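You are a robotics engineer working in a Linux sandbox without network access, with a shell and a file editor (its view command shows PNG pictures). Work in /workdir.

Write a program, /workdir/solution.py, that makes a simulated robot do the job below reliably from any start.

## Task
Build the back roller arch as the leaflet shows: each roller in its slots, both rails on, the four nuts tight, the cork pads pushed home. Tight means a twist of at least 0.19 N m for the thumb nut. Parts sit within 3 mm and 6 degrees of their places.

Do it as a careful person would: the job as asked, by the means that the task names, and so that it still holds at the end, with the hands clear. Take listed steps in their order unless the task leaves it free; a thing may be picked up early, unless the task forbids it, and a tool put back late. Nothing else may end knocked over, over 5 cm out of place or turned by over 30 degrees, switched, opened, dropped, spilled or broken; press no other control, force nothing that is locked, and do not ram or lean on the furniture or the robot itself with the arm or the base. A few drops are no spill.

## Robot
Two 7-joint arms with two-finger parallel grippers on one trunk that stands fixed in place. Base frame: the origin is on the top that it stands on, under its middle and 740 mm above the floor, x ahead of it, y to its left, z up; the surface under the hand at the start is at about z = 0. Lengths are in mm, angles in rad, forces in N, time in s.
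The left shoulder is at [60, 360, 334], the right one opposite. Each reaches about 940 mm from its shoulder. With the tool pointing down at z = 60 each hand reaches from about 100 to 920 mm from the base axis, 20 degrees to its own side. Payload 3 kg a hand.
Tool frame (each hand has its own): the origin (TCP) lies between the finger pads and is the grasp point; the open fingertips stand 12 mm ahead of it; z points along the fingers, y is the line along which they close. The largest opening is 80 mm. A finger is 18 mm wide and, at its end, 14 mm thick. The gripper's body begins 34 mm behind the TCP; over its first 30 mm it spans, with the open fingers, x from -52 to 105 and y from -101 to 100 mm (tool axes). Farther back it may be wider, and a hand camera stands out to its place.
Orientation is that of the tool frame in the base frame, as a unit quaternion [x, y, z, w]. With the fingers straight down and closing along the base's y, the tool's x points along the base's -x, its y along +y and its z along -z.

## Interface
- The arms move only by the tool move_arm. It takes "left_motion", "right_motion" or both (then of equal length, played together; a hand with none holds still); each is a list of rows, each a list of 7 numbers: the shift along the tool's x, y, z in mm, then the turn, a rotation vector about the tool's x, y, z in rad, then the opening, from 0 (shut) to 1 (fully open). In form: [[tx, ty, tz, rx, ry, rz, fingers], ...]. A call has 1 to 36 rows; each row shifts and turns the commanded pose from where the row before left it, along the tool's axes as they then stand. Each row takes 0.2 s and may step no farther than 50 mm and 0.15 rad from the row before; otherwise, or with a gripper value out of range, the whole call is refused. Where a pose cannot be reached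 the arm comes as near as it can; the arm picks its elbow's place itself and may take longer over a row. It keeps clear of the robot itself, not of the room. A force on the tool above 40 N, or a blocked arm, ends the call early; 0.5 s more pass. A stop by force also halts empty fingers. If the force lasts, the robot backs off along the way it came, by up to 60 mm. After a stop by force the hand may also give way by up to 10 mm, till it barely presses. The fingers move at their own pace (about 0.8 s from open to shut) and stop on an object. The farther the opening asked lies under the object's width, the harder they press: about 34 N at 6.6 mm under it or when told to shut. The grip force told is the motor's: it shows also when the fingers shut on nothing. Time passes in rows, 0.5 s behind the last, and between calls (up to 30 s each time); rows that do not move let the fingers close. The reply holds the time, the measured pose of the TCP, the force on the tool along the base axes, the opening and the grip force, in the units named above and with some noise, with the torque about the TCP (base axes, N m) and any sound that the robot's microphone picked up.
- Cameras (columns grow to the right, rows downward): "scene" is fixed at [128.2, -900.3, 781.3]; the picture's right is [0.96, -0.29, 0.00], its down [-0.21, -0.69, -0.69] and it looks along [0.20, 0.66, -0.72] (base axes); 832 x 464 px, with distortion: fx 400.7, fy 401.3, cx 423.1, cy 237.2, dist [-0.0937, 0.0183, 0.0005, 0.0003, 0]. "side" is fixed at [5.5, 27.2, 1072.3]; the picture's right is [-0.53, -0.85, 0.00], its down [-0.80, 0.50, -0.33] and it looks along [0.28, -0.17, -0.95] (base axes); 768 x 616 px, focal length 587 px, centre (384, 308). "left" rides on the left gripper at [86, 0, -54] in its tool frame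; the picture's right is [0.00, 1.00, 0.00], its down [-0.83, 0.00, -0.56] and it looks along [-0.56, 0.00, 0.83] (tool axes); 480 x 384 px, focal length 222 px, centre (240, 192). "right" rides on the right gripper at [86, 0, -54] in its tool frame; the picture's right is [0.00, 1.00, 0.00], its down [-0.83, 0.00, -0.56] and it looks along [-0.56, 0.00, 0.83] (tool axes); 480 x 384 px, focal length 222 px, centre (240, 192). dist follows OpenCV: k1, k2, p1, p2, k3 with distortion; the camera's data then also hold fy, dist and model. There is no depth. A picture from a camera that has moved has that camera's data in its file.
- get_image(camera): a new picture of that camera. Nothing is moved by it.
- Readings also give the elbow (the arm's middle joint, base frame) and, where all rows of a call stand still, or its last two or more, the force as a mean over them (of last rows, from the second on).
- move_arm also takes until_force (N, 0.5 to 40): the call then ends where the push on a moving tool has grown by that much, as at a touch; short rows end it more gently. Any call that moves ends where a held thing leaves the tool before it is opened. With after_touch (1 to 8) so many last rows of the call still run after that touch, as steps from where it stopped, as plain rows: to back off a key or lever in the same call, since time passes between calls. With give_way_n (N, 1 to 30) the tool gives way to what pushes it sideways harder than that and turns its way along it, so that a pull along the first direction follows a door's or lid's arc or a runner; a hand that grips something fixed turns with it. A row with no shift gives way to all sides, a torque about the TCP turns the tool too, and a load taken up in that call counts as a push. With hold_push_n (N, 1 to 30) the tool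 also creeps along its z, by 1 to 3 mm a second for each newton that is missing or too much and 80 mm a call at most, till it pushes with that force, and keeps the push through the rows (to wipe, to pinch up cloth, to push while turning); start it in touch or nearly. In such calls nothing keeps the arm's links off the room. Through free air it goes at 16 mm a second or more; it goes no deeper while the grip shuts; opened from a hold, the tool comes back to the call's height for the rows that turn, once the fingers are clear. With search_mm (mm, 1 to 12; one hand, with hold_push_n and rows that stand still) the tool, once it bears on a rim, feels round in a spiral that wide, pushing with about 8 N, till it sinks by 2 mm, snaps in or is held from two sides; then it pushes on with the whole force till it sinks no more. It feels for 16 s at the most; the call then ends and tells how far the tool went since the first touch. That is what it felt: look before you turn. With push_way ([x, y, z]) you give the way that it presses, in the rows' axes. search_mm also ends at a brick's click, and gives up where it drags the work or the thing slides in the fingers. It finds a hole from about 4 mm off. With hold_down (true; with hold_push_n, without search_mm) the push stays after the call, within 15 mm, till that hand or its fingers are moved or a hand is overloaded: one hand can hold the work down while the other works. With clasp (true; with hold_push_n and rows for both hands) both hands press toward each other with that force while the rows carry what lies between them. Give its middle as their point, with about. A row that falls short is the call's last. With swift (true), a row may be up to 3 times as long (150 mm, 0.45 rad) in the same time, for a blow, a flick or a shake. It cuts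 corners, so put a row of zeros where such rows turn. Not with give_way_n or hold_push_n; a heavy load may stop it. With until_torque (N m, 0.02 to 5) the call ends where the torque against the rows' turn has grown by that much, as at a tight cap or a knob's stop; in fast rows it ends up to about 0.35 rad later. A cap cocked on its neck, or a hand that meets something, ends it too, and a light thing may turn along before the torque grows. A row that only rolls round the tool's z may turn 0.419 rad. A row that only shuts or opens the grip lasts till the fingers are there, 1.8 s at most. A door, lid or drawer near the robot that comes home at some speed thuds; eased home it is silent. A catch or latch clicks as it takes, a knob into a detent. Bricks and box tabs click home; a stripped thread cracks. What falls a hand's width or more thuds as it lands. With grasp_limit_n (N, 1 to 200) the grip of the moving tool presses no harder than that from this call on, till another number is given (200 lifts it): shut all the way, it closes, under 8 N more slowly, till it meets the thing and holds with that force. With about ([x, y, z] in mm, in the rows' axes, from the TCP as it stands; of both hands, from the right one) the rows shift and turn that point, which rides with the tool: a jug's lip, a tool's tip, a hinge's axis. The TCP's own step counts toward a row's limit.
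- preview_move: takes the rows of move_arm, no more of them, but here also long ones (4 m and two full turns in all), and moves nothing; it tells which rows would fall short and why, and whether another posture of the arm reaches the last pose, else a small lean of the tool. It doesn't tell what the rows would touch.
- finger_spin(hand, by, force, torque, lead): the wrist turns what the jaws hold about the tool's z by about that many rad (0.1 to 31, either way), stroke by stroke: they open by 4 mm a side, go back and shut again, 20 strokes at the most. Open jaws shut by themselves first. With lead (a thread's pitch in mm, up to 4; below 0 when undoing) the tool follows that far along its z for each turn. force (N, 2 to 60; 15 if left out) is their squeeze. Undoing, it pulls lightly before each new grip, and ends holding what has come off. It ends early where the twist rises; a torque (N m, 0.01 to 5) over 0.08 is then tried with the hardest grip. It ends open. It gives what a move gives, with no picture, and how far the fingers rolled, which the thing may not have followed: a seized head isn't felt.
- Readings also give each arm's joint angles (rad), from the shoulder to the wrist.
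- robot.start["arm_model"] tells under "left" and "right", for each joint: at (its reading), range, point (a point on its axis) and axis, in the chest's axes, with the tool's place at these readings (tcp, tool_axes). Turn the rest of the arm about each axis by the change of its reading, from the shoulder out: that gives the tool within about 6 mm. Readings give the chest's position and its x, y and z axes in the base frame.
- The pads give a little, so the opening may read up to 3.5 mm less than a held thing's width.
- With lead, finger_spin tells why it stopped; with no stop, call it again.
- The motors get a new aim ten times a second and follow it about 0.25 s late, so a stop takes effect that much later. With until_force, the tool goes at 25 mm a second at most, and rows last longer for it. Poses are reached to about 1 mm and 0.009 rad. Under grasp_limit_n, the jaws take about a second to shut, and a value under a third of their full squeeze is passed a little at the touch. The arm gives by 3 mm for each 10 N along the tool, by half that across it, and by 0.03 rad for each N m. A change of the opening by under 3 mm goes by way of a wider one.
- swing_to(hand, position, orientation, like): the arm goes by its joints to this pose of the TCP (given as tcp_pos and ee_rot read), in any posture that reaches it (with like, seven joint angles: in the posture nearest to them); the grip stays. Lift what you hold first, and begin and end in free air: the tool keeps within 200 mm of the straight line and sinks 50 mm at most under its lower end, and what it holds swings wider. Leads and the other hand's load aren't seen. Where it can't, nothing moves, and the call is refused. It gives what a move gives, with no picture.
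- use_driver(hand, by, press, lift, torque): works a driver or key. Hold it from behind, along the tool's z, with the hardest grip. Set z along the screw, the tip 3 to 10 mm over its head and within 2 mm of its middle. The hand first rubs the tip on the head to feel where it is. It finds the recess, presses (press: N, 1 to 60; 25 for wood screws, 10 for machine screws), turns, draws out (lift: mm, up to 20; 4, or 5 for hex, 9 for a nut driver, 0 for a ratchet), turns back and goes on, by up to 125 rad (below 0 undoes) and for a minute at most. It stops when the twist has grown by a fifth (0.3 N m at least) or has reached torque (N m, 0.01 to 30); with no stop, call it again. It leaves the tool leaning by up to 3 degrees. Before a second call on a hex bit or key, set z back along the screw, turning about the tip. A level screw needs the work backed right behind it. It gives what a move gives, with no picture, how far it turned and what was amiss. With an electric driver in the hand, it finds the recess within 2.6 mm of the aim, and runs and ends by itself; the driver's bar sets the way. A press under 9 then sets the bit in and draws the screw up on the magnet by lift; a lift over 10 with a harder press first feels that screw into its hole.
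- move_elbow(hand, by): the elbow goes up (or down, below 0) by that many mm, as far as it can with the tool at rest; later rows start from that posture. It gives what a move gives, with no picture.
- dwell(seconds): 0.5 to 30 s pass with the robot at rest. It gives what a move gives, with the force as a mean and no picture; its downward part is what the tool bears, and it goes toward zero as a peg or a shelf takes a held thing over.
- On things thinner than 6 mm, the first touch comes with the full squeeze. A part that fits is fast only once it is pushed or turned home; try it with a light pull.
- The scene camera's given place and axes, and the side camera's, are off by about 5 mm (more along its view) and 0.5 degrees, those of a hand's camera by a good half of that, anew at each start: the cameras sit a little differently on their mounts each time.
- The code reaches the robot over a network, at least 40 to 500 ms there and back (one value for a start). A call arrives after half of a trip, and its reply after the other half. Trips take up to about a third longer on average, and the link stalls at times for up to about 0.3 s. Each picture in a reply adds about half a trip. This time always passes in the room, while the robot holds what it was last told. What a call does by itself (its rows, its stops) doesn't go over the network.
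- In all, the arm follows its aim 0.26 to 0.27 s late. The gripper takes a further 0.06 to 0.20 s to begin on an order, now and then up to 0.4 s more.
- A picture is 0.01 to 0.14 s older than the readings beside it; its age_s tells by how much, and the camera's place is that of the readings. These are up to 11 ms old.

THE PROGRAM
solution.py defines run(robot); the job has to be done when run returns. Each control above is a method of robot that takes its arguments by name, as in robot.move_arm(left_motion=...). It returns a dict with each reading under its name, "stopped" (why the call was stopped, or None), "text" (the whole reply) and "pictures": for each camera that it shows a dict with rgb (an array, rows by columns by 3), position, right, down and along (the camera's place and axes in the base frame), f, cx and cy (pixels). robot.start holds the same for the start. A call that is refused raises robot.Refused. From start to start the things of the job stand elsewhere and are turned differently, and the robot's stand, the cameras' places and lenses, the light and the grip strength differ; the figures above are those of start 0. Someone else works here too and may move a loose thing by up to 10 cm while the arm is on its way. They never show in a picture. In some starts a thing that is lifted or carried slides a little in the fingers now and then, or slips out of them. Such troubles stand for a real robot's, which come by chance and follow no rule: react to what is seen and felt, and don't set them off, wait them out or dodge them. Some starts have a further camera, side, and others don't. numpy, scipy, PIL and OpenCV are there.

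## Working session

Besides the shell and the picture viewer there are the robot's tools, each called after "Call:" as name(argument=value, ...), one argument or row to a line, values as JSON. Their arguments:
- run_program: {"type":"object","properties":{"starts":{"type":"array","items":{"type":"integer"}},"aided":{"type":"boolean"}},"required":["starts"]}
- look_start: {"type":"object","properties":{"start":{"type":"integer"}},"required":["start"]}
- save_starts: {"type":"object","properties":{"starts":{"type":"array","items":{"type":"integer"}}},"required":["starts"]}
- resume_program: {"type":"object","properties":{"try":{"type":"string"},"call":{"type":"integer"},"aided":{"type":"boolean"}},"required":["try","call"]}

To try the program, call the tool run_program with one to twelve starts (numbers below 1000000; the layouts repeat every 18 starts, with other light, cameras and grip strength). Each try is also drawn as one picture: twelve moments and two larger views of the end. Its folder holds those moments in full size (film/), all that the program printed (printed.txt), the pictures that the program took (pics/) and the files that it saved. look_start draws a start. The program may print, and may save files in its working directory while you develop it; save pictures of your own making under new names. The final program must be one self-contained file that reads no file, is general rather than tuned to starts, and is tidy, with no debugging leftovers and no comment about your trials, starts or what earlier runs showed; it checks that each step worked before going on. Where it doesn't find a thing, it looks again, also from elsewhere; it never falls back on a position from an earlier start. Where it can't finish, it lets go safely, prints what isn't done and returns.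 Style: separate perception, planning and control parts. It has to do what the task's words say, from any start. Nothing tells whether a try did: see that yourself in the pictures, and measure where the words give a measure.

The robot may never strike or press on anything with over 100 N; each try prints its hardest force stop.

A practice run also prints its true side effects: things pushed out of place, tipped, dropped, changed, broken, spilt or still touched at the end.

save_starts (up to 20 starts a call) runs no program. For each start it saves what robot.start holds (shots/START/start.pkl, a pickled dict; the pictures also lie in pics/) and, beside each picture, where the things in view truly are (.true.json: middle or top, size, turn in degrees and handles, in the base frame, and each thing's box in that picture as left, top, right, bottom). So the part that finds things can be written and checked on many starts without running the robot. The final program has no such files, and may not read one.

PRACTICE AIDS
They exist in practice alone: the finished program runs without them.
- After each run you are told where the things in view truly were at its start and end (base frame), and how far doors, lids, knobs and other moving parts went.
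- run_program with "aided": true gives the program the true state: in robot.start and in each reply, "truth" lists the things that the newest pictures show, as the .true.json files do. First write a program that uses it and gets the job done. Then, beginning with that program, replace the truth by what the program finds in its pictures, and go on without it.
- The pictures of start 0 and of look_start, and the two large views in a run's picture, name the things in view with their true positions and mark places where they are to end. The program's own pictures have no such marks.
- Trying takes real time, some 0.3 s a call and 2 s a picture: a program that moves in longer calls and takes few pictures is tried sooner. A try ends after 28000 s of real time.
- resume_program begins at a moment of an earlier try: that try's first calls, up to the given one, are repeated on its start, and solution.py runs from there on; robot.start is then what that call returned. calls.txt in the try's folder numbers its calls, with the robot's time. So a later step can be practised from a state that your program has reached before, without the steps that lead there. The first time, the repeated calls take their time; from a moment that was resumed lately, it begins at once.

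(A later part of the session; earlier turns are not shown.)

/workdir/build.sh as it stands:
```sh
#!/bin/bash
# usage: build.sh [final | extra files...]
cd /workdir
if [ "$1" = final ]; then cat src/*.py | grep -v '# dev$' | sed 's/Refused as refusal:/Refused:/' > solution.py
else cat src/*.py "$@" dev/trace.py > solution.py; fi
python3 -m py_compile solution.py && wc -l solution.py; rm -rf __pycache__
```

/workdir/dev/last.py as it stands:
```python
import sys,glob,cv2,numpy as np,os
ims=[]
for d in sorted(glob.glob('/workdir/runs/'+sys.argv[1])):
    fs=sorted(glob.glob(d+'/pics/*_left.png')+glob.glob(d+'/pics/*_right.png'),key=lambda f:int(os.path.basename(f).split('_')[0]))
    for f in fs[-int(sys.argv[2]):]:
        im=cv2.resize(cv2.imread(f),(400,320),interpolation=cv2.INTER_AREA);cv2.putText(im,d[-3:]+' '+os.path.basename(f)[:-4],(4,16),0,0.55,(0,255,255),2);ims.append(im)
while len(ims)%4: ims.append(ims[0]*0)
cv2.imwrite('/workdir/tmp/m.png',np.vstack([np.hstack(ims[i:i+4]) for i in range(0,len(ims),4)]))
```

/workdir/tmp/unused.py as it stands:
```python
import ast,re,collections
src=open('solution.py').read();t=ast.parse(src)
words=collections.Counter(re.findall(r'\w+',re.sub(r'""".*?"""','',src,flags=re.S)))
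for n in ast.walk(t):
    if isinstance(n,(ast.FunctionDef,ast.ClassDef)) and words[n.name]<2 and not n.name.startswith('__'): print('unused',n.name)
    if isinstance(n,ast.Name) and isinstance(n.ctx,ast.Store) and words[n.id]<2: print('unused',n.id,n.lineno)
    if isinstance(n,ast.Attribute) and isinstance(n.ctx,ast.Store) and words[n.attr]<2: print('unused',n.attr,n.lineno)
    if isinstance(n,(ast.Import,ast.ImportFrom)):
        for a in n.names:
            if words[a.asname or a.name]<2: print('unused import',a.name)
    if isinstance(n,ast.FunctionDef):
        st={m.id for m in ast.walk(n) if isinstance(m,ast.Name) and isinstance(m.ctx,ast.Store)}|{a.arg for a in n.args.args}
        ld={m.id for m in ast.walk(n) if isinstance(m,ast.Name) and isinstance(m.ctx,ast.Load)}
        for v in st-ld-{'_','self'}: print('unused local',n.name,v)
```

```bash
cd /workdir && grep -E "PLAN|SETBACK" runs/051_start282/log.txt | cut -c1-190; ./build.sh final && cp solution.py tmp/final_v5.py; awk 'length>120' solution.py; python3 tmp/unused.py; grep -n -i -E "\bdev\b|debug|truth|trial|open\(|pickle|imwrite|note\(" solution.py; grep -n "print(" solution.py; diff tmp/final_v4.py solution.py; head -40 solution.py
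```

```text
0 #0 PLAN shove cork pad<657.0 158.0 0.0|112.0 0.0 0.0> left <651.0 169.9 18.7|-28.0 -20.0 0.0> [-74. -30.   0.] 78 12.19
1588 #31 PLAN Transfer cork pad<582.6 131.2 0.1|-28.7 -0.0 -0.0> right <582.1 131.5 19.4|151.3 7.0 0.0> -> [167.   0.] <358.5 -338.8 49.3|0.5 7.0 -0.0> 5.96
2842 solution.py
unused run
2813:                print(f'Setback: {setback}.')
2842:        print(job.report())
1522a1523
>     bellies: list = ()      # at which that can be done at a slant
1559c1560,1561
<         headings=[0, 180], heights=[8], ends=[(x, 0, 0) for x in both_ways(68)])),
---
>         headings=[0, 180], heights=[8], ends=[(x, 0, 0) for x in both_ways(68)],
>         bellies=[(x, 0, 0) for x in both_ways(35)])),
1581c1583
<         rescues=pad_rescues())}
---
>         bellies=[(x, 0, 14) for x in both_ways(0, 12, 24)], rescues=pad_rescues())}
1881,1885c1883,1890
<     def pinches(self):
<         """Tool poses in which the fingers have room to pinch an end of the part, the plainest first."""
<         found = []
<         for end, flip, pitch, lean in itertools.product(self.handling.ends, FLIPS, (0, 20, -20, 40), both_ways(0, 10)):
<             tool = (shift(*apply(self.body.pose, end)) @ turn(z=heading(self.body.pose)) @ flip.pose
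---
>     def pinches(self, spots, skews, opening):
>         """Tool poses in which the fingers have room to pinch the part at one of these spots, the plainest first.
> 
>         With a skew, the fingers close across the part at a slant, so that the hand may keep off a wall beside it.
>         """
>         found, place = [], self.body.pose
>         for spot, flip, skew, pitch, lean in itertools.product(spots, FLIPS, skews, (0, 20, -20, 40), both_ways(0, 10)):
>             tool = (shift(*apply(place, spot)) @ turn(z=heading(place) + skew) @ flip.pose
1887,1890c1892,1896
<             tool = shift(z=max(0, 1.2 - hand_floor(tool, self.handling.opening))) @ tool
<             crowding = self.crowding([(shift(z=up) @ tool, self.handling.opening) for up in (0, 20, RAISE)])
<             if crowding is not None and apply(inverse(tool) @ self.body.pose, end)[2] < FINGERTIP - 1:
<                 found.append(Option(4 + abs(pitch) / 20 + abs(lean) / 5 + crowding, tool))
---
>             tool = shift(z=max(0, 1.2 - hand_floor(tool, opening))) @ tool
>             crowding = self.crowding([(shift(z=up) @ tool, opening) for up in (0, 20, RAISE)])
>             if (crowding is not None and apply(inverse(tool) @ place, spot)[2] < FINGERTIP - 1
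>                     and (not skew or self.straddles(tool, opening))):
>                 found.append(Option(4 + abs(skew) / 15 + abs(pitch) / 20 + abs(lean) / 5 + crowding, tool))
1892a1899,1903
>     def straddles(self, tool, opening):
>         """Whether the open fingers come straight down to a pose without touching the part."""
>         return all(hand_shape(opening).gaps(apply(inverse(shift(z=up) @ tool), self.body.cloud)).min() > 3
>                    for up in (0, 10, 20))
> 
1943a1955,1959
>         def drags(spots, skews, opening):
>             pinches = self.pinches(spots, skews, opening)
>             return [way for yaw in (180, *both_ways(0, 10, 40, 90, 140, 170)) if pinches
>                     for way in self.shoves(direction(yaw), pinches, opening, worth)]
> 
1947,1950c1963,1973
<         if (not best or best.cost > 20) and (pinches := self.pinches()):
<             best = cheapest([best] + [way for yaw in (180, *both_ways(0, 10, 40, 90, 140, 170))
<                                       for way in self.shoves(direction(yaw), pinches, self.handling.opening, worth)])
<         return best
---
>         if not best or best.cost > 20:
>             best = cheapest([best, *drags(self.handling.ends, [0], self.handling.opening)])
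>         return best or cheapest(filter(self.has_leeway, drags(self.handling.bellies, both_ways(25, 40, 50), 78)))
> 
>     def has_leeway(self, drag):
>         """Whether a part that is pinched at a slant has room to stray on its way. A pad turns square to the fingers."""
>         tool, place = drag.start.tool, self.body.pose
>         skew = (heading(tool) - heading(place) + 90) % 180 - 90 if self.body.kind is PAD else 0
>         place = shift(*tool[:2, 3]) @ turn(z=skew) @ shift(*-tool[:2, 3]) @ place
>         steps = np.linspace(0, drag.way + 25 * unit(drag.way), 8)
>         return all(self.room_around(shift(*step) @ place) > 20 for step in steps)
"""Builds the back roller arch as its leaflet shows: rollers, rails, thumb nuts, cork pads.

The parts of this file, each using only those before it:
  Geometry    poses and shapes
  Models      the things of the job and the robot's own body
  Perception  finds and measures the things in the hand cameras' pictures
  Planning    chooses grips, postures, paths and viewpoints
  Control     drives the arms and the grippers
  The job     runs the steps in order and checks each of them

Lengths are in mm. Angles are in degrees, except for joint angles and rotation vectors.
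"""
import itertools
from collections import namedtuple
from contextlib import suppress
from functools import cached_property, lru_cache
from typing import NamedTuple

import cv2
import numpy as np
from scipy import ndimage
from scipy.sparse.csgraph import dijkstra
from scipy.spatial import ConvexHull, cKDTree
from scipy.spatial.transform import Rotation


# ======================================================================================
# Geometry
# ======================================================================================

def unit(v):
    v = np.asarray(v, float)
    return v / np.maximum(np.linalg.norm(v, axis=-1, keepdims=True), 1e-12)


def length(v):
    return np.linalg.norm(v, axis=-1)


def dot(a, b):
```

Call:
run_program(
  starts=[285,286,287,288,289,290,291,292,293,294,295,296],
)

```text
start 285: the program ran to its end; ended at 1802 s after 900 calls; force stops 1, the hardest at 43 N; side effects: none; picture: runs/052_start285/film.png
truly, at the start (base frame, mm): arch frame middle [348.0, -285.0, 37.0], turned -89.0 degrees; smooth roller middle [243.0, 19.0, 24.0], turned -95.0 degrees; ridged roller middle [259.0, 133.0, 18.0], turned -179.0 degrees; ball roller middle [295.0, -521.0, 24.0], turned -90.0 degrees; ridged roller middle [295.0, -577.0, 24.0], turned -90.0 degrees; ball roller middle [238.0, -37.0, 24.0], turned -95.0 degrees; ridged roller middle [212.0, -790.0, 18.0], turned 133.0 degrees; smooth roller middle [295.0, -633.0, 24.0], turned -90.0 degrees; curved rail middle [191.0, -301.0, 26.0], turned -98.0 degrees; cork pad middle [392.0, -37.0, 14.0], turned -98.0 degrees; curved rail middle [462.0, -294.0, 26.0], turned -88.0 degrees; cork pad middle [514.0, 53.0, 14.0], turned 61.0 degrees; thumb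 nut middle [482.0, -567.0, 8.0], turned -10.0 degrees; thumb nut middle [413.0, -594.0, 8.0], turned 123.0 degrees; thumb nut middle [424.0, -519.0, 8.0], turned 110.0 degrees; thumb nut middle [541.0, -573.0, 8.0], turned -18.0 degrees
truly, at the end (base frame, mm): arch frame middle [348.0, -286.0, 37.0], turned -89.0 degrees; smooth roller middle [346.0, -166.0, 37.0], turned 91.0 degrees; ridged roller middle [348.0, -286.0, 68.0], turned -89.0 degrees; ball roller middle [349.0, -326.0, 64.0], turned -89.0 degrees; ridged roller middle [349.0, -365.0, 54.0], turned -89.0 degrees; ball roller middle [348.0, -245.0, 64.0], turned 91.0 degrees; ridged roller middle [347.0, -206.0, 54.0], turned 91.0 degrees; smooth roller middle [350.0, -406.0, 37.0], turned -89.0 degrees; curved rail middle [413.0, -285.0, 56.0], turned 91.0 degrees; cork pad middle [351.0, -453.0, 40.0], turned 91.0 degrees; curved rail middle [282.0, -287.0, 56.0], turned -89.0 degrees; cork pad middle [345.0, -119.0, 40.0], turned -89.0 degrees; thumb nut middle [411.0, -119.0, 44.0], turned 49.0 degrees; thumb nut middle [416.0, -451.0, 44.0], turned 16.0 degrees; thumb nut middle [279.0, -121.0, 44.0], turned -111.0 degrees; thumb nut middle [284.0, -453.0, 44.0], turned 125.0 degrees
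Setback: a rail slipped out of the fingers.
Setback: a cork pad slipped out of the fingers.
The arch is built.

start 286: the program ran to its end; ended at 1454 s after 704 calls; force stops 0; side effects: none; picture: runs/052_start286/film.png
truly, at the start (base frame, mm): arch frame middle [331.0, -184.0, 37.0], turned -88.0 degrees; smooth roller middle [231.0, 106.0, 24.0], turned -98.0 degrees; ridged roller middle [77.0, -188.0, 18.0], turned 141.0 degrees; ball roller middle [301.0, -410.0, 24.0], turned -89.0 degrees; ridged roller middle [303.0, -466.0, 24.0], turned -89.0 degrees; ball roller middle [224.0, 50.0, 24.0], turned -98.0 degrees; ridged roller middle [212.0, -642.0, 18.0], turned -97.0 degrees; smooth roller middle [304.0, -522.0, 24.0], turned -89.0 degrees; curved rail middle [214.0, -181.0, 26.0], turned -92.0 degrees; cork pad middle [422.0, 86.0, 14.0], turned -110.0 degrees; curved rail middle [454.0, -200.0, 26.0], turned -88.0 degrees; cork pad middle [534.0, 186.0, 14.0], turned 162.0 degrees; thumb nut middle [443.0, -468.0, 8.0], turned -68.0 degrees; thumb nut middle [635.0, -422.0, 8.0], turned 95.0 degrees; thumb nut middle [418.0, -536.0, 8.0], turned 50.0 degrees; thumb nut middle [533.0, -484.0, 8.0], turned -165.0 degrees
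truly, at the end (base frame, mm): arch frame middle [331.0, -184.0, 37.0], turned -88.0 degrees; smooth roller middle [326.0, -65.0, 37.0], turned -88.0 degrees; ridged roller middle [328.0, -105.0, 54.0], turned -88.0 degrees; ball roller middle [332.0, -224.0, 64.0], turned -88.0 degrees; ridged roller middle [334.0, -264.0, 54.0], turned -88.0 degrees; ball roller middle [330.0, -145.0, 64.0], turned -88.0 degrees; ridged roller middle [331.0, -184.0, 68.0], turned -88.0 degrees; smooth roller middle [335.0, -304.0, 37.0], turned -88.0 degrees; curved rail middle [265.0, -188.0, 56.0], turned -88.0 degrees; cork pad middle [337.0, -351.0, 40.0], turned 92.0 degrees; curved rail middle [397.0, -182.0, 56.0], turned -88.0 degrees; cork pad middle [325.0, -18.0, 40.0], turned -88.0 degrees; thumb nut middle [391.0, -16.0, 44.0], turned -15.0 degrees; thumb nut middle [271.0, -353.0, 44.0], turned 45.0 degrees; thumb nut middle [403.0, -348.0, 44.0], turned -61.0 degrees; thumb nut middle [259.0, -21.0, 44.0], turned -74.0 degrees
The arch is built.

start 287: the program ran to its end; ended at 1837 s after 872 calls; force stops 0; side effects: none; picture: runs/052_start287/film.png
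truly, at the start (base frame, mm): arch frame middle [337.0, -180.0, 37.0], turned -85.0 degrees; smooth roller middle [268.0, 126.0, 24.0], turned -83.0 degrees; ridged roller middle [298.0, 242.0, 18.0], turned -56.0 degrees; ball roller middle [276.0, -433.0, 24.0], turned -91.0 degrees; ridged roller middle [275.0, -489.0, 24.0], turned -91.0 degrees; ball roller middle [114.0, -116.0, 17.0], turned 171.0 degrees; ridged roller middle [274.0, -665.0, 18.0], turned 138.0 degrees; smooth roller middle [273.0, -545.0, 24.0], turned -91.0 degrees; curved rail middle [203.0, -210.0, 26.0], turned -90.0 degrees; cork pad middle [424.0, 77.0, 14.0], turned 133.0 degrees; curved rail middle [476.0, -181.0, 26.0], turned -90.0 degrees; cork pad middle [466.0, 179.0, 14.0], turned 66.0 degrees; thumb nut middle [528.0, -463.0, 8.0], turned -158.0 degrees; thumb nut middle [479.0, -462.0, 8.0], turned 165.0 degrees; thumb nut middle [535.0, -524.0, 8.0], turned -22.0 degrees; thumb nut middle [401.0, -474.0, 8.0], turned -122.0 degrees
truly, at the end (base frame, mm): arch frame middle [337.0, -182.0, 37.0], turned -86.0 degrees; smooth roller middle [328.0, -62.0, 37.0], turned -85.0 degrees; ridged roller middle [331.0, -102.0, 54.0], turned 95.0 degrees; ball roller middle [340.0, -222.0, 64.0], turned -86.0 degrees; ridged roller middle [344.0, -261.0, 54.0], turned -85.0 degrees; ball roller middle [334.0, -141.0, 64.0], turned 94.0 degrees; ridged roller middle [338.0, -181.0, 68.0], turned 94.0 degrees; smooth roller middle [347.0, -301.0, 37.0], turned -86.0 degrees; curved rail middle [403.0, -177.0, 56.0], turned 95.0 degrees; cork pad middle [324.0, -15.0, 40.0], turned -86.0 degrees; curved rail middle [271.0, -187.0, 56.0], turned -85.0 degrees; cork pad middle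 [349.0, -348.0, 40.0], turned -86.0 degrees; thumb nut middle [258.0, -21.0, 44.0], turned -161.0 degrees; thumb nut middle [284.0, -352.0, 44.0], turned -141.0 degrees; thumb nut middle [415.0, -342.0, 44.0], turned -127.0 degrees; thumb nut middle [390.0, -11.0, 44.0], turned -69.0 degrees
Setback: a thumb nut slipped out of the fingers.
Setback: a thumb nut could not be gripped.
The arch is built.

start 288: the program ran to its end; ended at 1404 s after 750 calls; force stops 0; side effects: none; picture: runs/052_start288/film.png
truly, at the start (base frame, mm): arch frame middle [348.0, -170.0, 37.0], turned -88.0 degrees; smooth roller middle [275.0, 159.0, 24.0], turned -90.0 degrees; ridged roller middle [275.0, 215.0, 24.0], turned -90.0 degrees; ball roller middle [275.0, -463.0, 24.0], turned -94.0 degrees; ridged roller middle [272.0, -518.0, 24.0], turned -94.0 degrees; ball roller middle [275.0, 103.0, 24.0], turned -90.0 degrees; ridged roller middle [265.0, -630.0, 24.0], turned -94.0 degrees; smooth roller middle [228.0, -224.0, 18.0], turned 175.0 degrees; curved rail middle [134.0, -98.0, 26.0], turned -91.0 degrees; cork pad middle [347.0, 288.0, 14.0], turned 86.0 degrees; curved rail middle [465.0, -180.0, 26.0], turned -90.0 degrees; cork pad middle [449.0, 217.0, 14.0], turned 26.0 degrees; thumb nut middle [421.0, -448.0, 8.0], turned 95.0 degrees; thumb nut middle [433.0, -521.0, 8.0], turned 73.0 degrees; thumb nut middle [598.0, -417.0, 8.0], turned -152.0 degrees; thumb nut middle [487.0, -432.0, 8.0], turned -139.0 degrees
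truly, at the end (base frame, mm): arch frame middle [348.0, -170.0, 37.0], turned -88.0 degrees; smooth roller middle [344.0, -51.0, 37.0], turned -88.0 degrees; ridged roller middle [346.0, -91.0, 54.0], turned 92.0 degrees; ball roller middle [350.0, -210.0, 65.0], turned 92.0 degrees; ridged roller middle [350.0, -250.0, 54.0], turned -88.0 degrees; ball roller middle [347.0, -131.0, 64.0], turned -88.0 degrees; ridged roller middle [347.0, -170.0, 68.0], turned -88.0 degrees; smooth roller middle [351.0, -290.0, 37.0], turned 92.0 degrees; curved rail middle [414.0, -168.0, 56.0], turned 92.0 degrees; cork pad middle [343.0, -4.0, 40.0], turned -88.0 degrees; curved rail middle [282.0, -172.0, 56.0], turned -88.0 degrees; cork pad middle [353.0, -337.0, 40.0], turned 92.0 degrees; thumb nut middle [277.0, -6.0, 44.0], turned 100.0 degrees; thumb nut middle [419.0, -334.0, 44.0], turned -38.0 degrees; thumb nut middle [288.0, -338.0, 44.0], turned -8.0 degrees; thumb nut middle [409.0, -2.0, 44.0], turned -81.0 degrees
Setback: the frame or the part in the fingers has shifted.
The arch is built.

start 289: the program ran to its end; ended at 1548 s after 759 calls; force stops 0; side effects: none; picture: runs/052_start289/film.png
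truly, at the start (base frame, mm): arch frame middle [350.0, -178.0, 37.0], turned -93.0 degrees; smooth roller middle [279.0, 110.0, 24.0], turned -83.0 degrees; ridged roller middle [273.0, 166.0, 24.0], turned -83.0 degrees; ball roller middle [295.0, -421.0, 24.0], turned -90.0 degrees; ridged roller middle [295.0, -477.0, 24.0], turned -90.0 degrees; ball roller middle [590.0, 174.0, 17.0], turned -16.0 degrees; ridged roller middle [295.0, -589.0, 24.0], turned -90.0 degrees; smooth roller middle [290.0, -681.0, 18.0], turned 116.0 degrees; curved rail middle [119.0, -40.0, 26.0], turned 76.0 degrees; cork pad middle [472.0, 126.0, 14.0], turned -116.0 degrees; curved rail middle [478.0, -166.0, 26.0], turned -93.0 degrees; cork pad middle [466.0, 242.0, 14.0], turned -87.0 degrees; thumb nut middle [439.0, -544.0, 8.0], turned -71.0 degrees; thumb nut middle [158.0, -288.0, 8.0], turned -61.0 degrees; thumb nut middle [411.0, -437.0, 8.0], turned -47.0 degrees; thumb nut middle [592.0, -462.0, 8.0], turned 164.0 degrees
truly, at the end (base frame, mm): arch frame middle [349.0, -179.0, 37.0], turned -93.0 degrees; smooth roller middle [343.0, -298.0, 37.0], turned -93.0 degrees; ridged roller middle [354.0, -99.0, 54.0], turned -93.0 degrees; ball roller middle [346.0, -219.0, 65.0], turned -93.0 degrees; ridged roller middle [344.0, -258.0, 54.0], turned -93.0 degrees; ball roller middle [352.0, -138.0, 64.0], turned 87.0 degrees; ridged roller middle [348.0, -179.0, 68.0], turned 87.0 degrees; smooth roller middle [355.0, -59.0, 37.0], turned -93.0 degrees; curved rail middle [415.0, -183.0, 56.0], turned 87.0 degrees; cork pad middle [358.0, -12.0, 40.0], turned 87.0 degrees; curved rail middle [283.0, -175.0, 56.0], turned -93.0 degrees; cork pad middle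 [340.0, -345.0, 40.0], turned 87.0 degrees; thumb nut middle [424.0, -17.0, 44.0], turned -3.0 degrees; thumb nut middle [274.0, -341.0, 44.0], turned -51.0 degrees; thumb nut middle [406.0, -348.0, 44.0], turned -7.0 degrees; thumb nut middle [292.0, -9.0, 44.0], turned 129.0 degrees
The arch is built.

start 290: the program ran to its end; ended at 1471 s after 901 calls; force stops 0; side effects: none; picture: runs/052_start290/film.png
truly, at the start (base frame, mm): arch frame middle [326.0, 21.0, 37.0], turned -92.0 degrees; smooth roller middle [319.0, 313.0, 24.0], turned -91.0 degrees; ridged roller middle [339.0, 454.0, 18.0], turned 125.0 degrees; ball roller middle [273.0, -205.0, 24.0], turned -88.0 degrees; ridged roller middle [276.0, -261.0, 24.0], turned -88.0 degrees; ball roller middle [319.0, 256.0, 24.0], turned -91.0 degrees; ridged roller middle [408.0, -419.0, 18.0], turned 38.0 degrees; smooth roller middle [132.0, 80.0, 18.0], turned -161.0 degrees; curved rail middle [218.0, 20.0, 26.0], turned -90.0 degrees; cork pad middle [512.0, 323.0, 14.0], turned -67.0 degrees; curved rail middle [462.0, 30.0, 26.0], turned -96.0 degrees; cork pad middle [483.0, 420.0, 14.0], turned -64.0 degrees; thumb nut middle [394.0, -269.0, 8.0], turned 128.0 degrees; thumb nut middle [531.0, -332.0, 8.0], turned 150.0 degrees; thumb nut middle [463.0, -209.0, 8.0], turned 51.0 degrees; thumb nut middle [551.0, -252.0, 8.0], turned -22.0 degrees
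truly, at the end (base frame, mm): arch frame middle [325.0, 21.0, 37.0], turned -92.0 degrees; smooth roller middle [329.0, 141.0, 37.0], turned -92.0 degrees; ridged roller middle [327.0, 101.0, 54.0], turned -92.0 degrees; ball roller middle [324.0, -19.0, 64.0], turned -92.0 degrees; ridged roller middle [325.0, 21.0, 68.0], turned -92.0 degrees; ball roller middle [326.0, 60.0, 64.0], turned -92.0 degrees; ridged roller middle [322.0, -59.0, 54.0], turned -92.0 degrees; smooth roller middle [320.0, -99.0, 37.0], turned -92.0 degrees; curved rail middle [391.0, 19.0, 56.0], turned 88.0 degrees; cork pad middle [319.0, -146.0, 40.0], turned 88.0 degrees; curved rail middle [259.0, 23.0, 56.0], turned -92.0 degrees; cork pad middle [330.0, 188.0, 40.0], turned -92.0 degrees; thumb nut middle [396.0, 185.0, 44.0], turned -166.0 degrees; thumb nut middle [253.0, -143.0, 44.0], turned -49.0 degrees; thumb nut middle [264.0, 189.0, 44.0], turned 129.0 degrees; thumb nut middle [385.0, -147.0, 44.0], turned -50.0 degrees
Setback: something has been moved.
Setback: a thumb nut slipped out of the fingers.
Setback: a cork pad slipped out of the fingers.
The arch is built.

start 291: the program ran to its end; ended at 1775 s after 878 calls; force stops 0; side effects: none; picture: runs/052_start291/film.png
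truly, at the start (base frame, mm): arch frame middle [326.0, -182.0, 37.0], turned -89.0 degrees; smooth roller middle [356.0, 134.0, 18.0], turned -169.0 degrees; ridged roller middle [286.0, 237.0, 18.0], turned -4.0 degrees; ball roller middle [270.0, -404.0, 24.0], turned -90.0 degrees; ridged roller middle [270.0, -460.0, 24.0], turned -90.0 degrees; ball roller middle [182.0, 59.0, 24.0], turned -90.0 degrees; ridged roller middle [270.0, -572.0, 24.0], turned -90.0 degrees; smooth roller middle [334.0, -634.0, 18.0], turned -89.0 degrees; curved rail middle [198.0, -176.0, 26.0], turned -86.0 degrees; cork pad middle [452.0, 49.0, 14.0], turned -86.0 degrees; curved rail middle [471.0, -205.0, 26.0], turned -93.0 degrees; cork pad middle [465.0, 167.0, 14.0], turned -167.0 degrees; thumb nut middle [423.0, -452.0, 8.0], turned 81.0 degrees; thumb nut middle [589.0, -459.0, 8.0], turned 3.0 degrees; thumb nut middle [416.0, -506.0, 8.0], turned 86.0 degrees; thumb nut middle [598.0, -406.0, 8.0], turned 29.0 degrees
truly, at the end (base frame, mm): arch frame middle [325.0, -183.0, 37.0], turned -90.0 degrees; smooth roller middle [324.0, -64.0, 37.0], turned 90.0 degrees; ridged roller middle [325.0, -183.0, 68.0], turned 90.0 degrees; ball roller middle [325.0, -223.0, 64.0], turned 90.0 degrees; ridged roller middle [325.0, -263.0, 54.0], turned -90.0 degrees; ball roller middle [325.0, -143.0, 64.0], turned 90.0 degrees; ridged roller middle [325.0, -103.0, 54.0], turned -90.0 degrees; smooth roller middle [325.0, -303.0, 37.0], turned -90.0 degrees; curved rail middle [392.0, -184.0, 56.0], turned 90.0 degrees; cork pad middle [326.0, -350.0, 40.0], turned 90.0 degrees; curved rail middle [259.0, -184.0, 56.0], turned -90.0 degrees; cork pad middle [324.0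, -16.0, 40.0], turned 90.0 degrees; thumb nut middle [259.0, -18.0, 44.0], turned 29.0 degrees; thumb nut middle [391.0, -17.0, 44.0], turned -52.0 degrees; thumb nut middle [260.0, -350.0, 44.0], turned 155.0 degrees; thumb nut middle [392.0, -349.0, 44.0], turned 78.0 degrees
Setback: a thumb nut slipped out of the fingers.
Setback: a thumb nut slipped out of the fingers.
Setback: a cork pad slipped out of the fingers.
Setback: a cork pad slipped out of the fingers.
The arch is built.

start 292: the program ran to its end; ended at 1347 s after 753 calls; force stops 0; side effects: none; picture: runs/052_start292/film.png
truly, at the start (base frame, mm): arch frame middle [351.0, -95.0, 37.0], turned -94.0 degrees; smooth roller middle [328.0, 261.0, 24.0], turned -85.0 degrees; ridged roller middle [323.0, 316.0, 24.0], turned -85.0 degrees; ball roller middle [295.0, -321.0, 24.0], turned -90.0 degrees; ridged roller middle [295.0, -377.0, 24.0], turned -90.0 degrees; ball roller middle [332.0, 204.0, 24.0], turned -85.0 degrees; ridged roller middle [225.0, -579.0, 18.0], turned 148.0 degrees; smooth roller middle [565.0, -486.0, 18.0], turned -2.0 degrees; curved rail middle [214.0, -67.0, 26.0], turned -86.0 degrees; cork pad middle [455.0, 329.0, 14.0], turned 174.0 degrees; curved rail middle [480.0, -66.0, 26.0], turned -91.0 degrees; cork pad middle [545.0, 297.0, 14.0], turned -36.0 degrees; thumb nut middle [444.0, -406.0, 8.0], turned -94.0 degrees; thumb nut middle [615.0, -352.0, 8.0], turned -27.0 degrees; thumb nut middle [147.0, -267.0, 8.0], turned 87.0 degrees; thumb nut middle [421.0, -343.0, 8.0], turned 108.0 degrees
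truly, at the end (base frame, mm): arch frame middle [351.0, -95.0, 37.0], turned -94.0 degrees; smooth roller middle [342.0, -215.0, 37.0], turned 85.0 degrees; ridged roller middle [345.0, -175.0, 54.0], turned 86.0 degrees; ball roller middle [354.0, -56.0, 64.0], turned -94.0 degrees; ridged roller middle [357.0, -16.0, 54.0], turned -94.0 degrees; ball roller middle [348.0, -134.0, 64.0], turned 85.0 degrees; ridged roller middle [351.0, -95.0, 68.0], turned -94.0 degrees; smooth roller middle [360.0, 24.0, 37.0], turned -95.0 degrees; curved rail middle [285.0, -90.0, 56.0], turned -94.0 degrees; cork pad middle [338.0, -262.0, 40.0], turned -95.0 degrees; curved rail middle [417.0, -101.0, 56.0], turned 85.0 degrees; cork pad middle [364.0, 71.0, 40.0], turned 85.0 degrees; thumb nut middle [404.0, -266.0, 44.0], turned -19.0 degrees; thumb nut middle [299.0, 75.0, 44.0], turned 79.0 degrees; thumb nut middle [273.0, -256.0, 44.0], turned 9.0 degrees; thumb nut middle [430.0, 65.0, 44.0], turned -139.0 degrees
Setback: a smooth roller slipped out of the fingers.
The arch is built.

start 293: the program ran to its end; ended at 1603 s after 827 calls; force stops 0; side effects: none; picture: runs/052_start293/film.png
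truly, at the start (base frame, mm): arch frame middle [355.0, -179.0, 37.0], turned -91.0 degrees; smooth roller middle [315.0, 262.0, 18.0], turned 74.0 degrees; ridged roller middle [140.0, 42.0, 18.0], turned -11.0 degrees; ball roller middle [306.0, -413.0, 24.0], turned -95.0 degrees; ridged roller middle [300.0, -469.0, 24.0], turned -95.0 degrees; ball roller middle [547.0, 250.0, 17.0], turned -90.0 degrees; ridged roller middle [396.0, -684.0, 18.0], turned 53.0 degrees; smooth roller middle [295.0, -524.0, 24.0], turned -95.0 degrees; curved rail middle [221.0, -158.0, 26.0], turned -90.0 degrees; cork pad middle [451.0, 80.0, 14.0], turned -106.0 degrees; curved rail middle [489.0, -176.0, 26.0], turned -91.0 degrees; cork pad middle [477.0, 175.0, 14.0], turned -97.0 degrees; thumb nut middle [474.0, -567.0, 8.0], turned -17.0 degrees; thumb nut middle [507.0, -436.0, 8.0], turned 90.0 degrees; thumb nut middle [424.0, -426.0, 8.0], turned 60.0 degrees; thumb nut middle [441.0, -510.0, 8.0], turned -64.0 degrees
truly, at the end (base frame, mm): arch frame middle [355.0, -179.0, 37.0], turned -91.0 degrees; smooth roller middle [356.0, -59.0, 37.0], turned -91.0 degrees; ridged roller middle [357.0, -99.0, 54.0], turned -91.0 degrees; ball roller middle [356.0, -139.0, 64.0], turned -91.0 degrees; ridged roller middle [354.0, -259.0, 54.0], turned -91.0 degrees; ball roller middle [354.0, -218.0, 65.0], turned 89.0 degrees; ridged roller middle [355.0, -178.0, 68.0], turned -91.0 degrees; smooth roller middle [353.0, -298.0, 37.0], turned -91.0 degrees; curved rail middle [289.0, -177.0, 56.0], turned -91.0 degrees; cork pad middle [357.0, -12.0, 40.0], turned 89.0 degrees; curved rail middle [421.0, -180.0, 56.0], turned -91.0 degrees; cork pad middle [352.0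, -346.0, 40.0], turned 89.0 degrees; thumb nut middle [424.0, -14.0, 44.0], turned 73.0 degrees; thumb nut middle [286.0, -344.0, 44.0], turned -2.0 degrees; thumb nut middle [292.0, -12.0, 44.0], turned 159.0 degrees; thumb nut middle [418.0, -346.0, 44.0], turned 0.0 degrees
Setback: a thumb nut could not be gripped.
Setback: a thumb nut slipped out of the fingers.
The arch is built.

start 294: the program ran to its end; ended at 1588 s after 892 calls; force stops 1, the hardest at 40 N; side effects: none; picture: runs/052_start294/film.png
truly, at the start (base frame, mm): arch frame middle [326.0, -287.0, 37.0], turned -89.0 degrees; smooth roller middle [290.0, 40.0, 24.0], turned -90.0 degrees; ridged roller middle [305.0, 130.0, 18.0], turned 138.0 degrees; ball roller middle [289.0, -517.0, 24.0], turned -91.0 degrees; ridged roller middle [288.0, -572.0, 24.0], turned -91.0 degrees; ball roller middle [56.0, -129.0, 17.0], turned 2.0 degrees; ridged roller middle [386.0, -782.0, 18.0], turned -29.0 degrees; smooth roller middle [288.0, -628.0, 24.0], turned -91.0 degrees; curved rail middle [195.0, -276.0, 26.0], turned -82.0 degrees; cork pad middle [435.0, -36.0, 14.0], turned 119.0 degrees; curved rail middle [432.0, -315.0, 26.0], turned -91.0 degrees; cork pad middle [589.0, 91.0, 14.0], turned -87.0 degrees; thumb nut middle [492.0, -613.0, 8.0], turned -161.0 degrees; thumb nut middle [111.0, -488.0, 8.0], turned 74.0 degrees; thumb nut middle [491.0, -550.0, 8.0], turned 40.0 degrees; thumb nut middle [438.0, -633.0, 8.0], turned -13.0 degrees
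truly, at the end (base frame, mm): arch frame middle [326.0, -288.0, 37.0], turned -89.0 degrees; smooth roller middle [324.0, -168.0, 37.0], turned -89.0 degrees; ridged roller middle [326.0, -287.0, 68.0], turned -89.0 degrees; ball roller middle [326.0, -248.0, 65.0], turned -89.0 degrees; ridged roller middle [327.0, -367.0, 54.0], turned -89.0 degrees; ball roller middle [327.0, -327.0, 65.0], turned 91.0 degrees; ridged roller middle [325.0, -208.0, 54.0], turned -89.0 degrees; smooth roller middle [328.0, -407.0, 37.0], turned -89.0 degrees; curved rail middle [260.0, -289.0, 56.0], turned -89.0 degrees; cork pad middle [324.0, -121.0, 40.0], turned 91.0 degrees; curved rail middle [391.0, -287.0, 56.0], turned 91.0 degrees; cork pad middle [328.0, -455.0, 40.0], turned -89.0 degrees; thumb nut middle [390.0, -121.0, 44.0], turned -101.0 degrees; thumb nut middle [262.0, -455.0, 44.0], turned -10.0 degrees; thumb nut middle [394.0, -453.0, 44.0], turned -57.0 degrees; thumb nut middle [258.0, -123.0, 44.0], turned 97.0 degrees
Setback: something has been moved.
Setback: a rail could not be slid along.
The arch is built.

start 295: the program ran to its end; ended at 1481 s after 771 calls; force stops 0; side effects: none; picture: runs/052_start295/film.png
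truly, at the start (base frame, mm): arch frame middle [350.0, -174.0, 37.0], turned -89.0 degrees; smooth roller middle [290.0, 108.0, 24.0], turned -87.0 degrees; ridged roller middle [287.0, 164.0, 24.0], turned -87.0 degrees; ball roller middle [260.0, -411.0, 24.0], turned -83.0 degrees; ridged roller middle [267.0, -466.0, 24.0], turned -83.0 degrees; ball roller middle [294.0, 52.0, 24.0], turned -87.0 degrees; ridged roller middle [305.0, -688.0, 18.0], turned -180.0 degrees; smooth roller middle [501.0, -637.0, 18.0], turned 121.0 degrees; curved rail middle [213.0, -173.0, 26.0], turned -90.0 degrees; cork pad middle [329.0, 249.0, 14.0], turned -133.0 degrees; curved rail middle [465.0, -180.0, 26.0], turned -90.0 degrees; cork pad middle [574.0, 196.0, 14.0], turned -178.0 degrees; thumb nut middle [163.0, -239.0, 8.0], turned 150.0 degrees; thumb nut middle [617.0, -443.0, 8.0], turned -113.0 degrees; thumb nut middle [405.0, -409.0, 8.0], turned -39.0 degrees; thumb nut middle [563.0, -502.0, 8.0], turned -48.0 degrees
truly, at the end (base frame, mm): arch frame middle [349.0, -175.0, 37.0], turned -89.0 degrees; smooth roller middle [352.0, -295.0, 37.0], turned 91.0 degrees; ridged roller middle [347.0, -95.0, 54.0], turned 91.0 degrees; ball roller middle [351.0, -215.0, 64.0], turned -89.0 degrees; ridged roller middle [351.0, -255.0, 54.0], turned -89.0 degrees; ball roller middle [349.0, -135.0, 64.0], turned -89.0 degrees; ridged roller middle [349.0, -175.0, 68.0], turned -89.0 degrees; smooth roller middle [347.0, -55.0, 37.0], turned -89.0 degrees; curved rail middle [415.0, -175.0, 56.0], turned 91.0 degrees; cork pad middle [352.0, -342.0, 40.0], turned 91.0 degrees; curved rail middle [283.0, -176.0, 56.0], turned -89.0 degrees; cork pad middle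 [346.0, -8.0, 40.0], turned -89.0 degrees; thumb nut middle [286.0, -342.0, 44.0], turned 119.0 degrees; thumb nut middle [280.0, -10.0, 44.0], turned 10.0 degrees; thumb nut middle [418.0, -340.0, 44.0], turned 101.0 degrees; thumb nut middle [412.0, -8.0, 44.0], turned 1.0 degrees
Setback: a thumb nut slipped out of the fingers.
The arch is built.

start 296: the program ran to its end; ended at 1533 s after 782 calls; force stops 0; side effects: none; picture: runs/052_start296/film.png
truly, at the start (base frame, mm): arch frame middle [350.0, -179.0, 37.0], turned -88.0 degrees; smooth roller middle [285.0, 107.0, 24.0], turned -91.0 degrees; ridged roller middle [286.0, 163.0, 24.0], turned -91.0 degrees; ball roller middle [300.0, -416.0, 24.0], turned -93.0 degrees; ridged roller middle [297.0, -471.0, 24.0], turned -93.0 degrees; ball roller middle [119.0, -154.0, 17.0], turned 9.0 degrees; ridged roller middle [344.0, -673.0, 18.0], turned 120.0 degrees; smooth roller middle [294.0, -527.0, 24.0], turned -93.0 degrees; curved rail middle [231.0, -191.0, 26.0], turned -88.0 degrees; cork pad middle [295.0, 270.0, 14.0], turned 66.0 degrees; curved rail middle [465.0, -180.0, 26.0], turned -90.0 degrees; cork pad middle [474.0, 120.0, 14.0], turned 162.0 degrees; thumb nut middle [638.0, -460.0, 8.0], turned -154.0 degrees; thumb nut middle [559.0, -479.0, 8.0], turned 31.0 degrees; thumb nut middle [495.0, -478.0, 8.0], turned 8.0 degrees; thumb nut middle [430.0, -411.0, 8.0], turned -88.0 degrees
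truly, at the end (base frame, mm): arch frame middle [349.0, -179.0, 37.0], turned -89.0 degrees; smooth roller middle [347.0, -59.0, 37.0], turned 91.0 degrees; ridged roller middle [347.0, -99.0, 54.0], turned 91.0 degrees; ball roller middle [351.0, -219.0, 64.0], turned -89.0 degrees; ridged roller middle [351.0, -259.0, 54.0], turned -89.0 degrees; ball roller middle [348.0, -139.0, 65.0], turned -89.0 degrees; ridged roller middle [349.0, -179.0, 68.0], turned 91.0 degrees; smooth roller middle [353.0, -298.0, 37.0], turned -89.0 degrees; curved rail middle [415.0, -178.0, 56.0], turned 92.0 degrees; cork pad middle [354.0, -346.0, 40.0], turned 91.0 degrees; curved rail middle [283.0, -180.0, 56.0], turned -88.0 degrees; cork pad middle [345.0, -12.0, 40.0], turned -89.0 degrees; thumb nut middle [287.0, -346.0, 44.0], turned 65.0 degrees; thumb nut middle [279.0, -15.0, 44.0], turned 31.0 degrees; thumb nut middle [419.0, -343.0, 44.0], turned 59.0 degrees; left back pad middle [485.0, 910.0, 48.0], turned -90.0 degrees
The arch is built.
```

View /workdir/runs/052_start296/film.png

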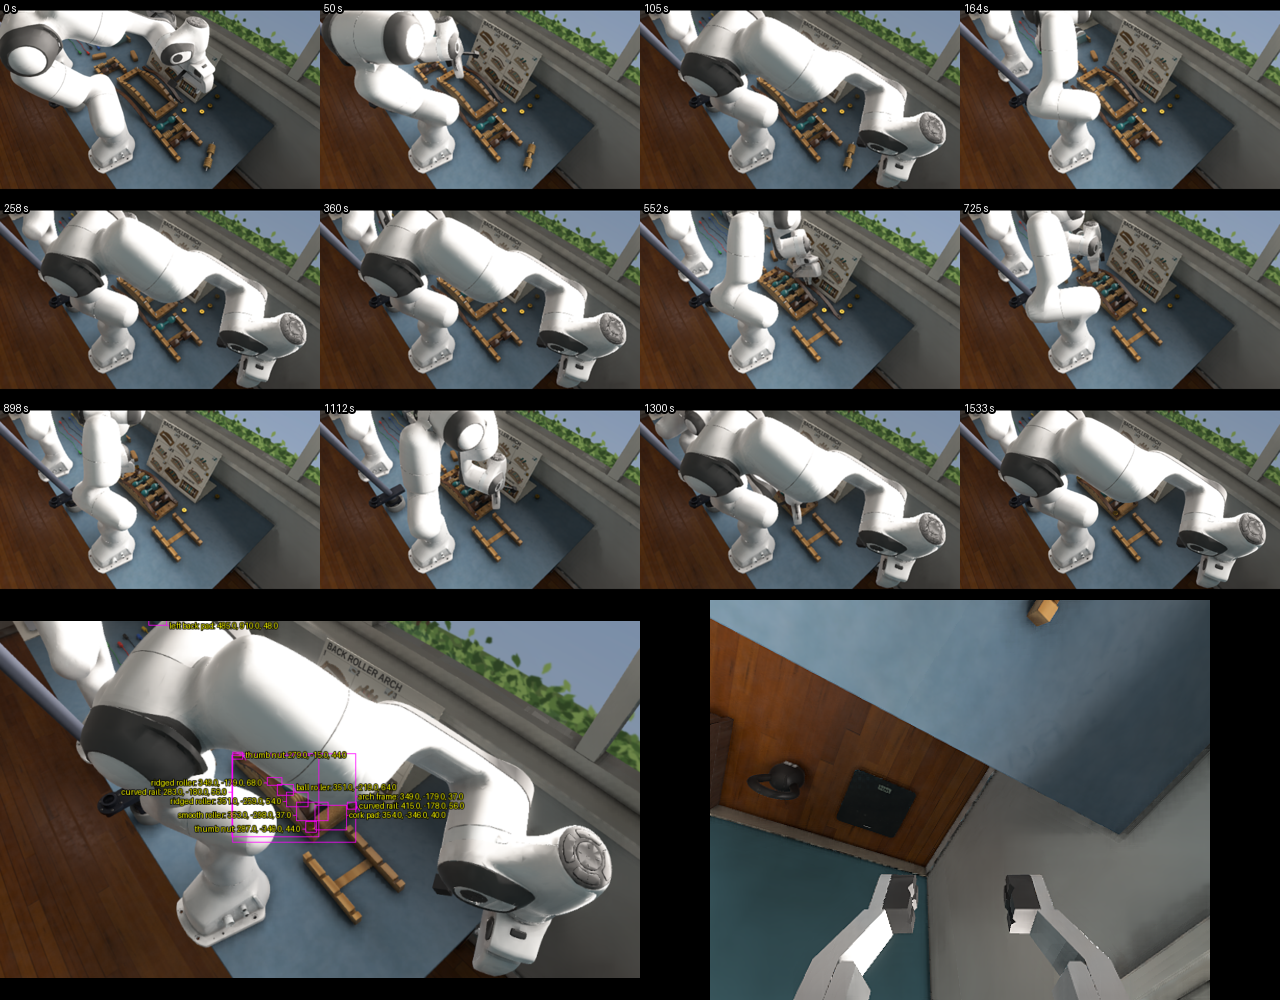

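```bash
cd /workdir && python3 dev/last.py "052_*" 4; cmp solution.py tmp/final_v5.py && cmp solution.py runs/052_start296/solution.py && echo same
```

```text
same
```

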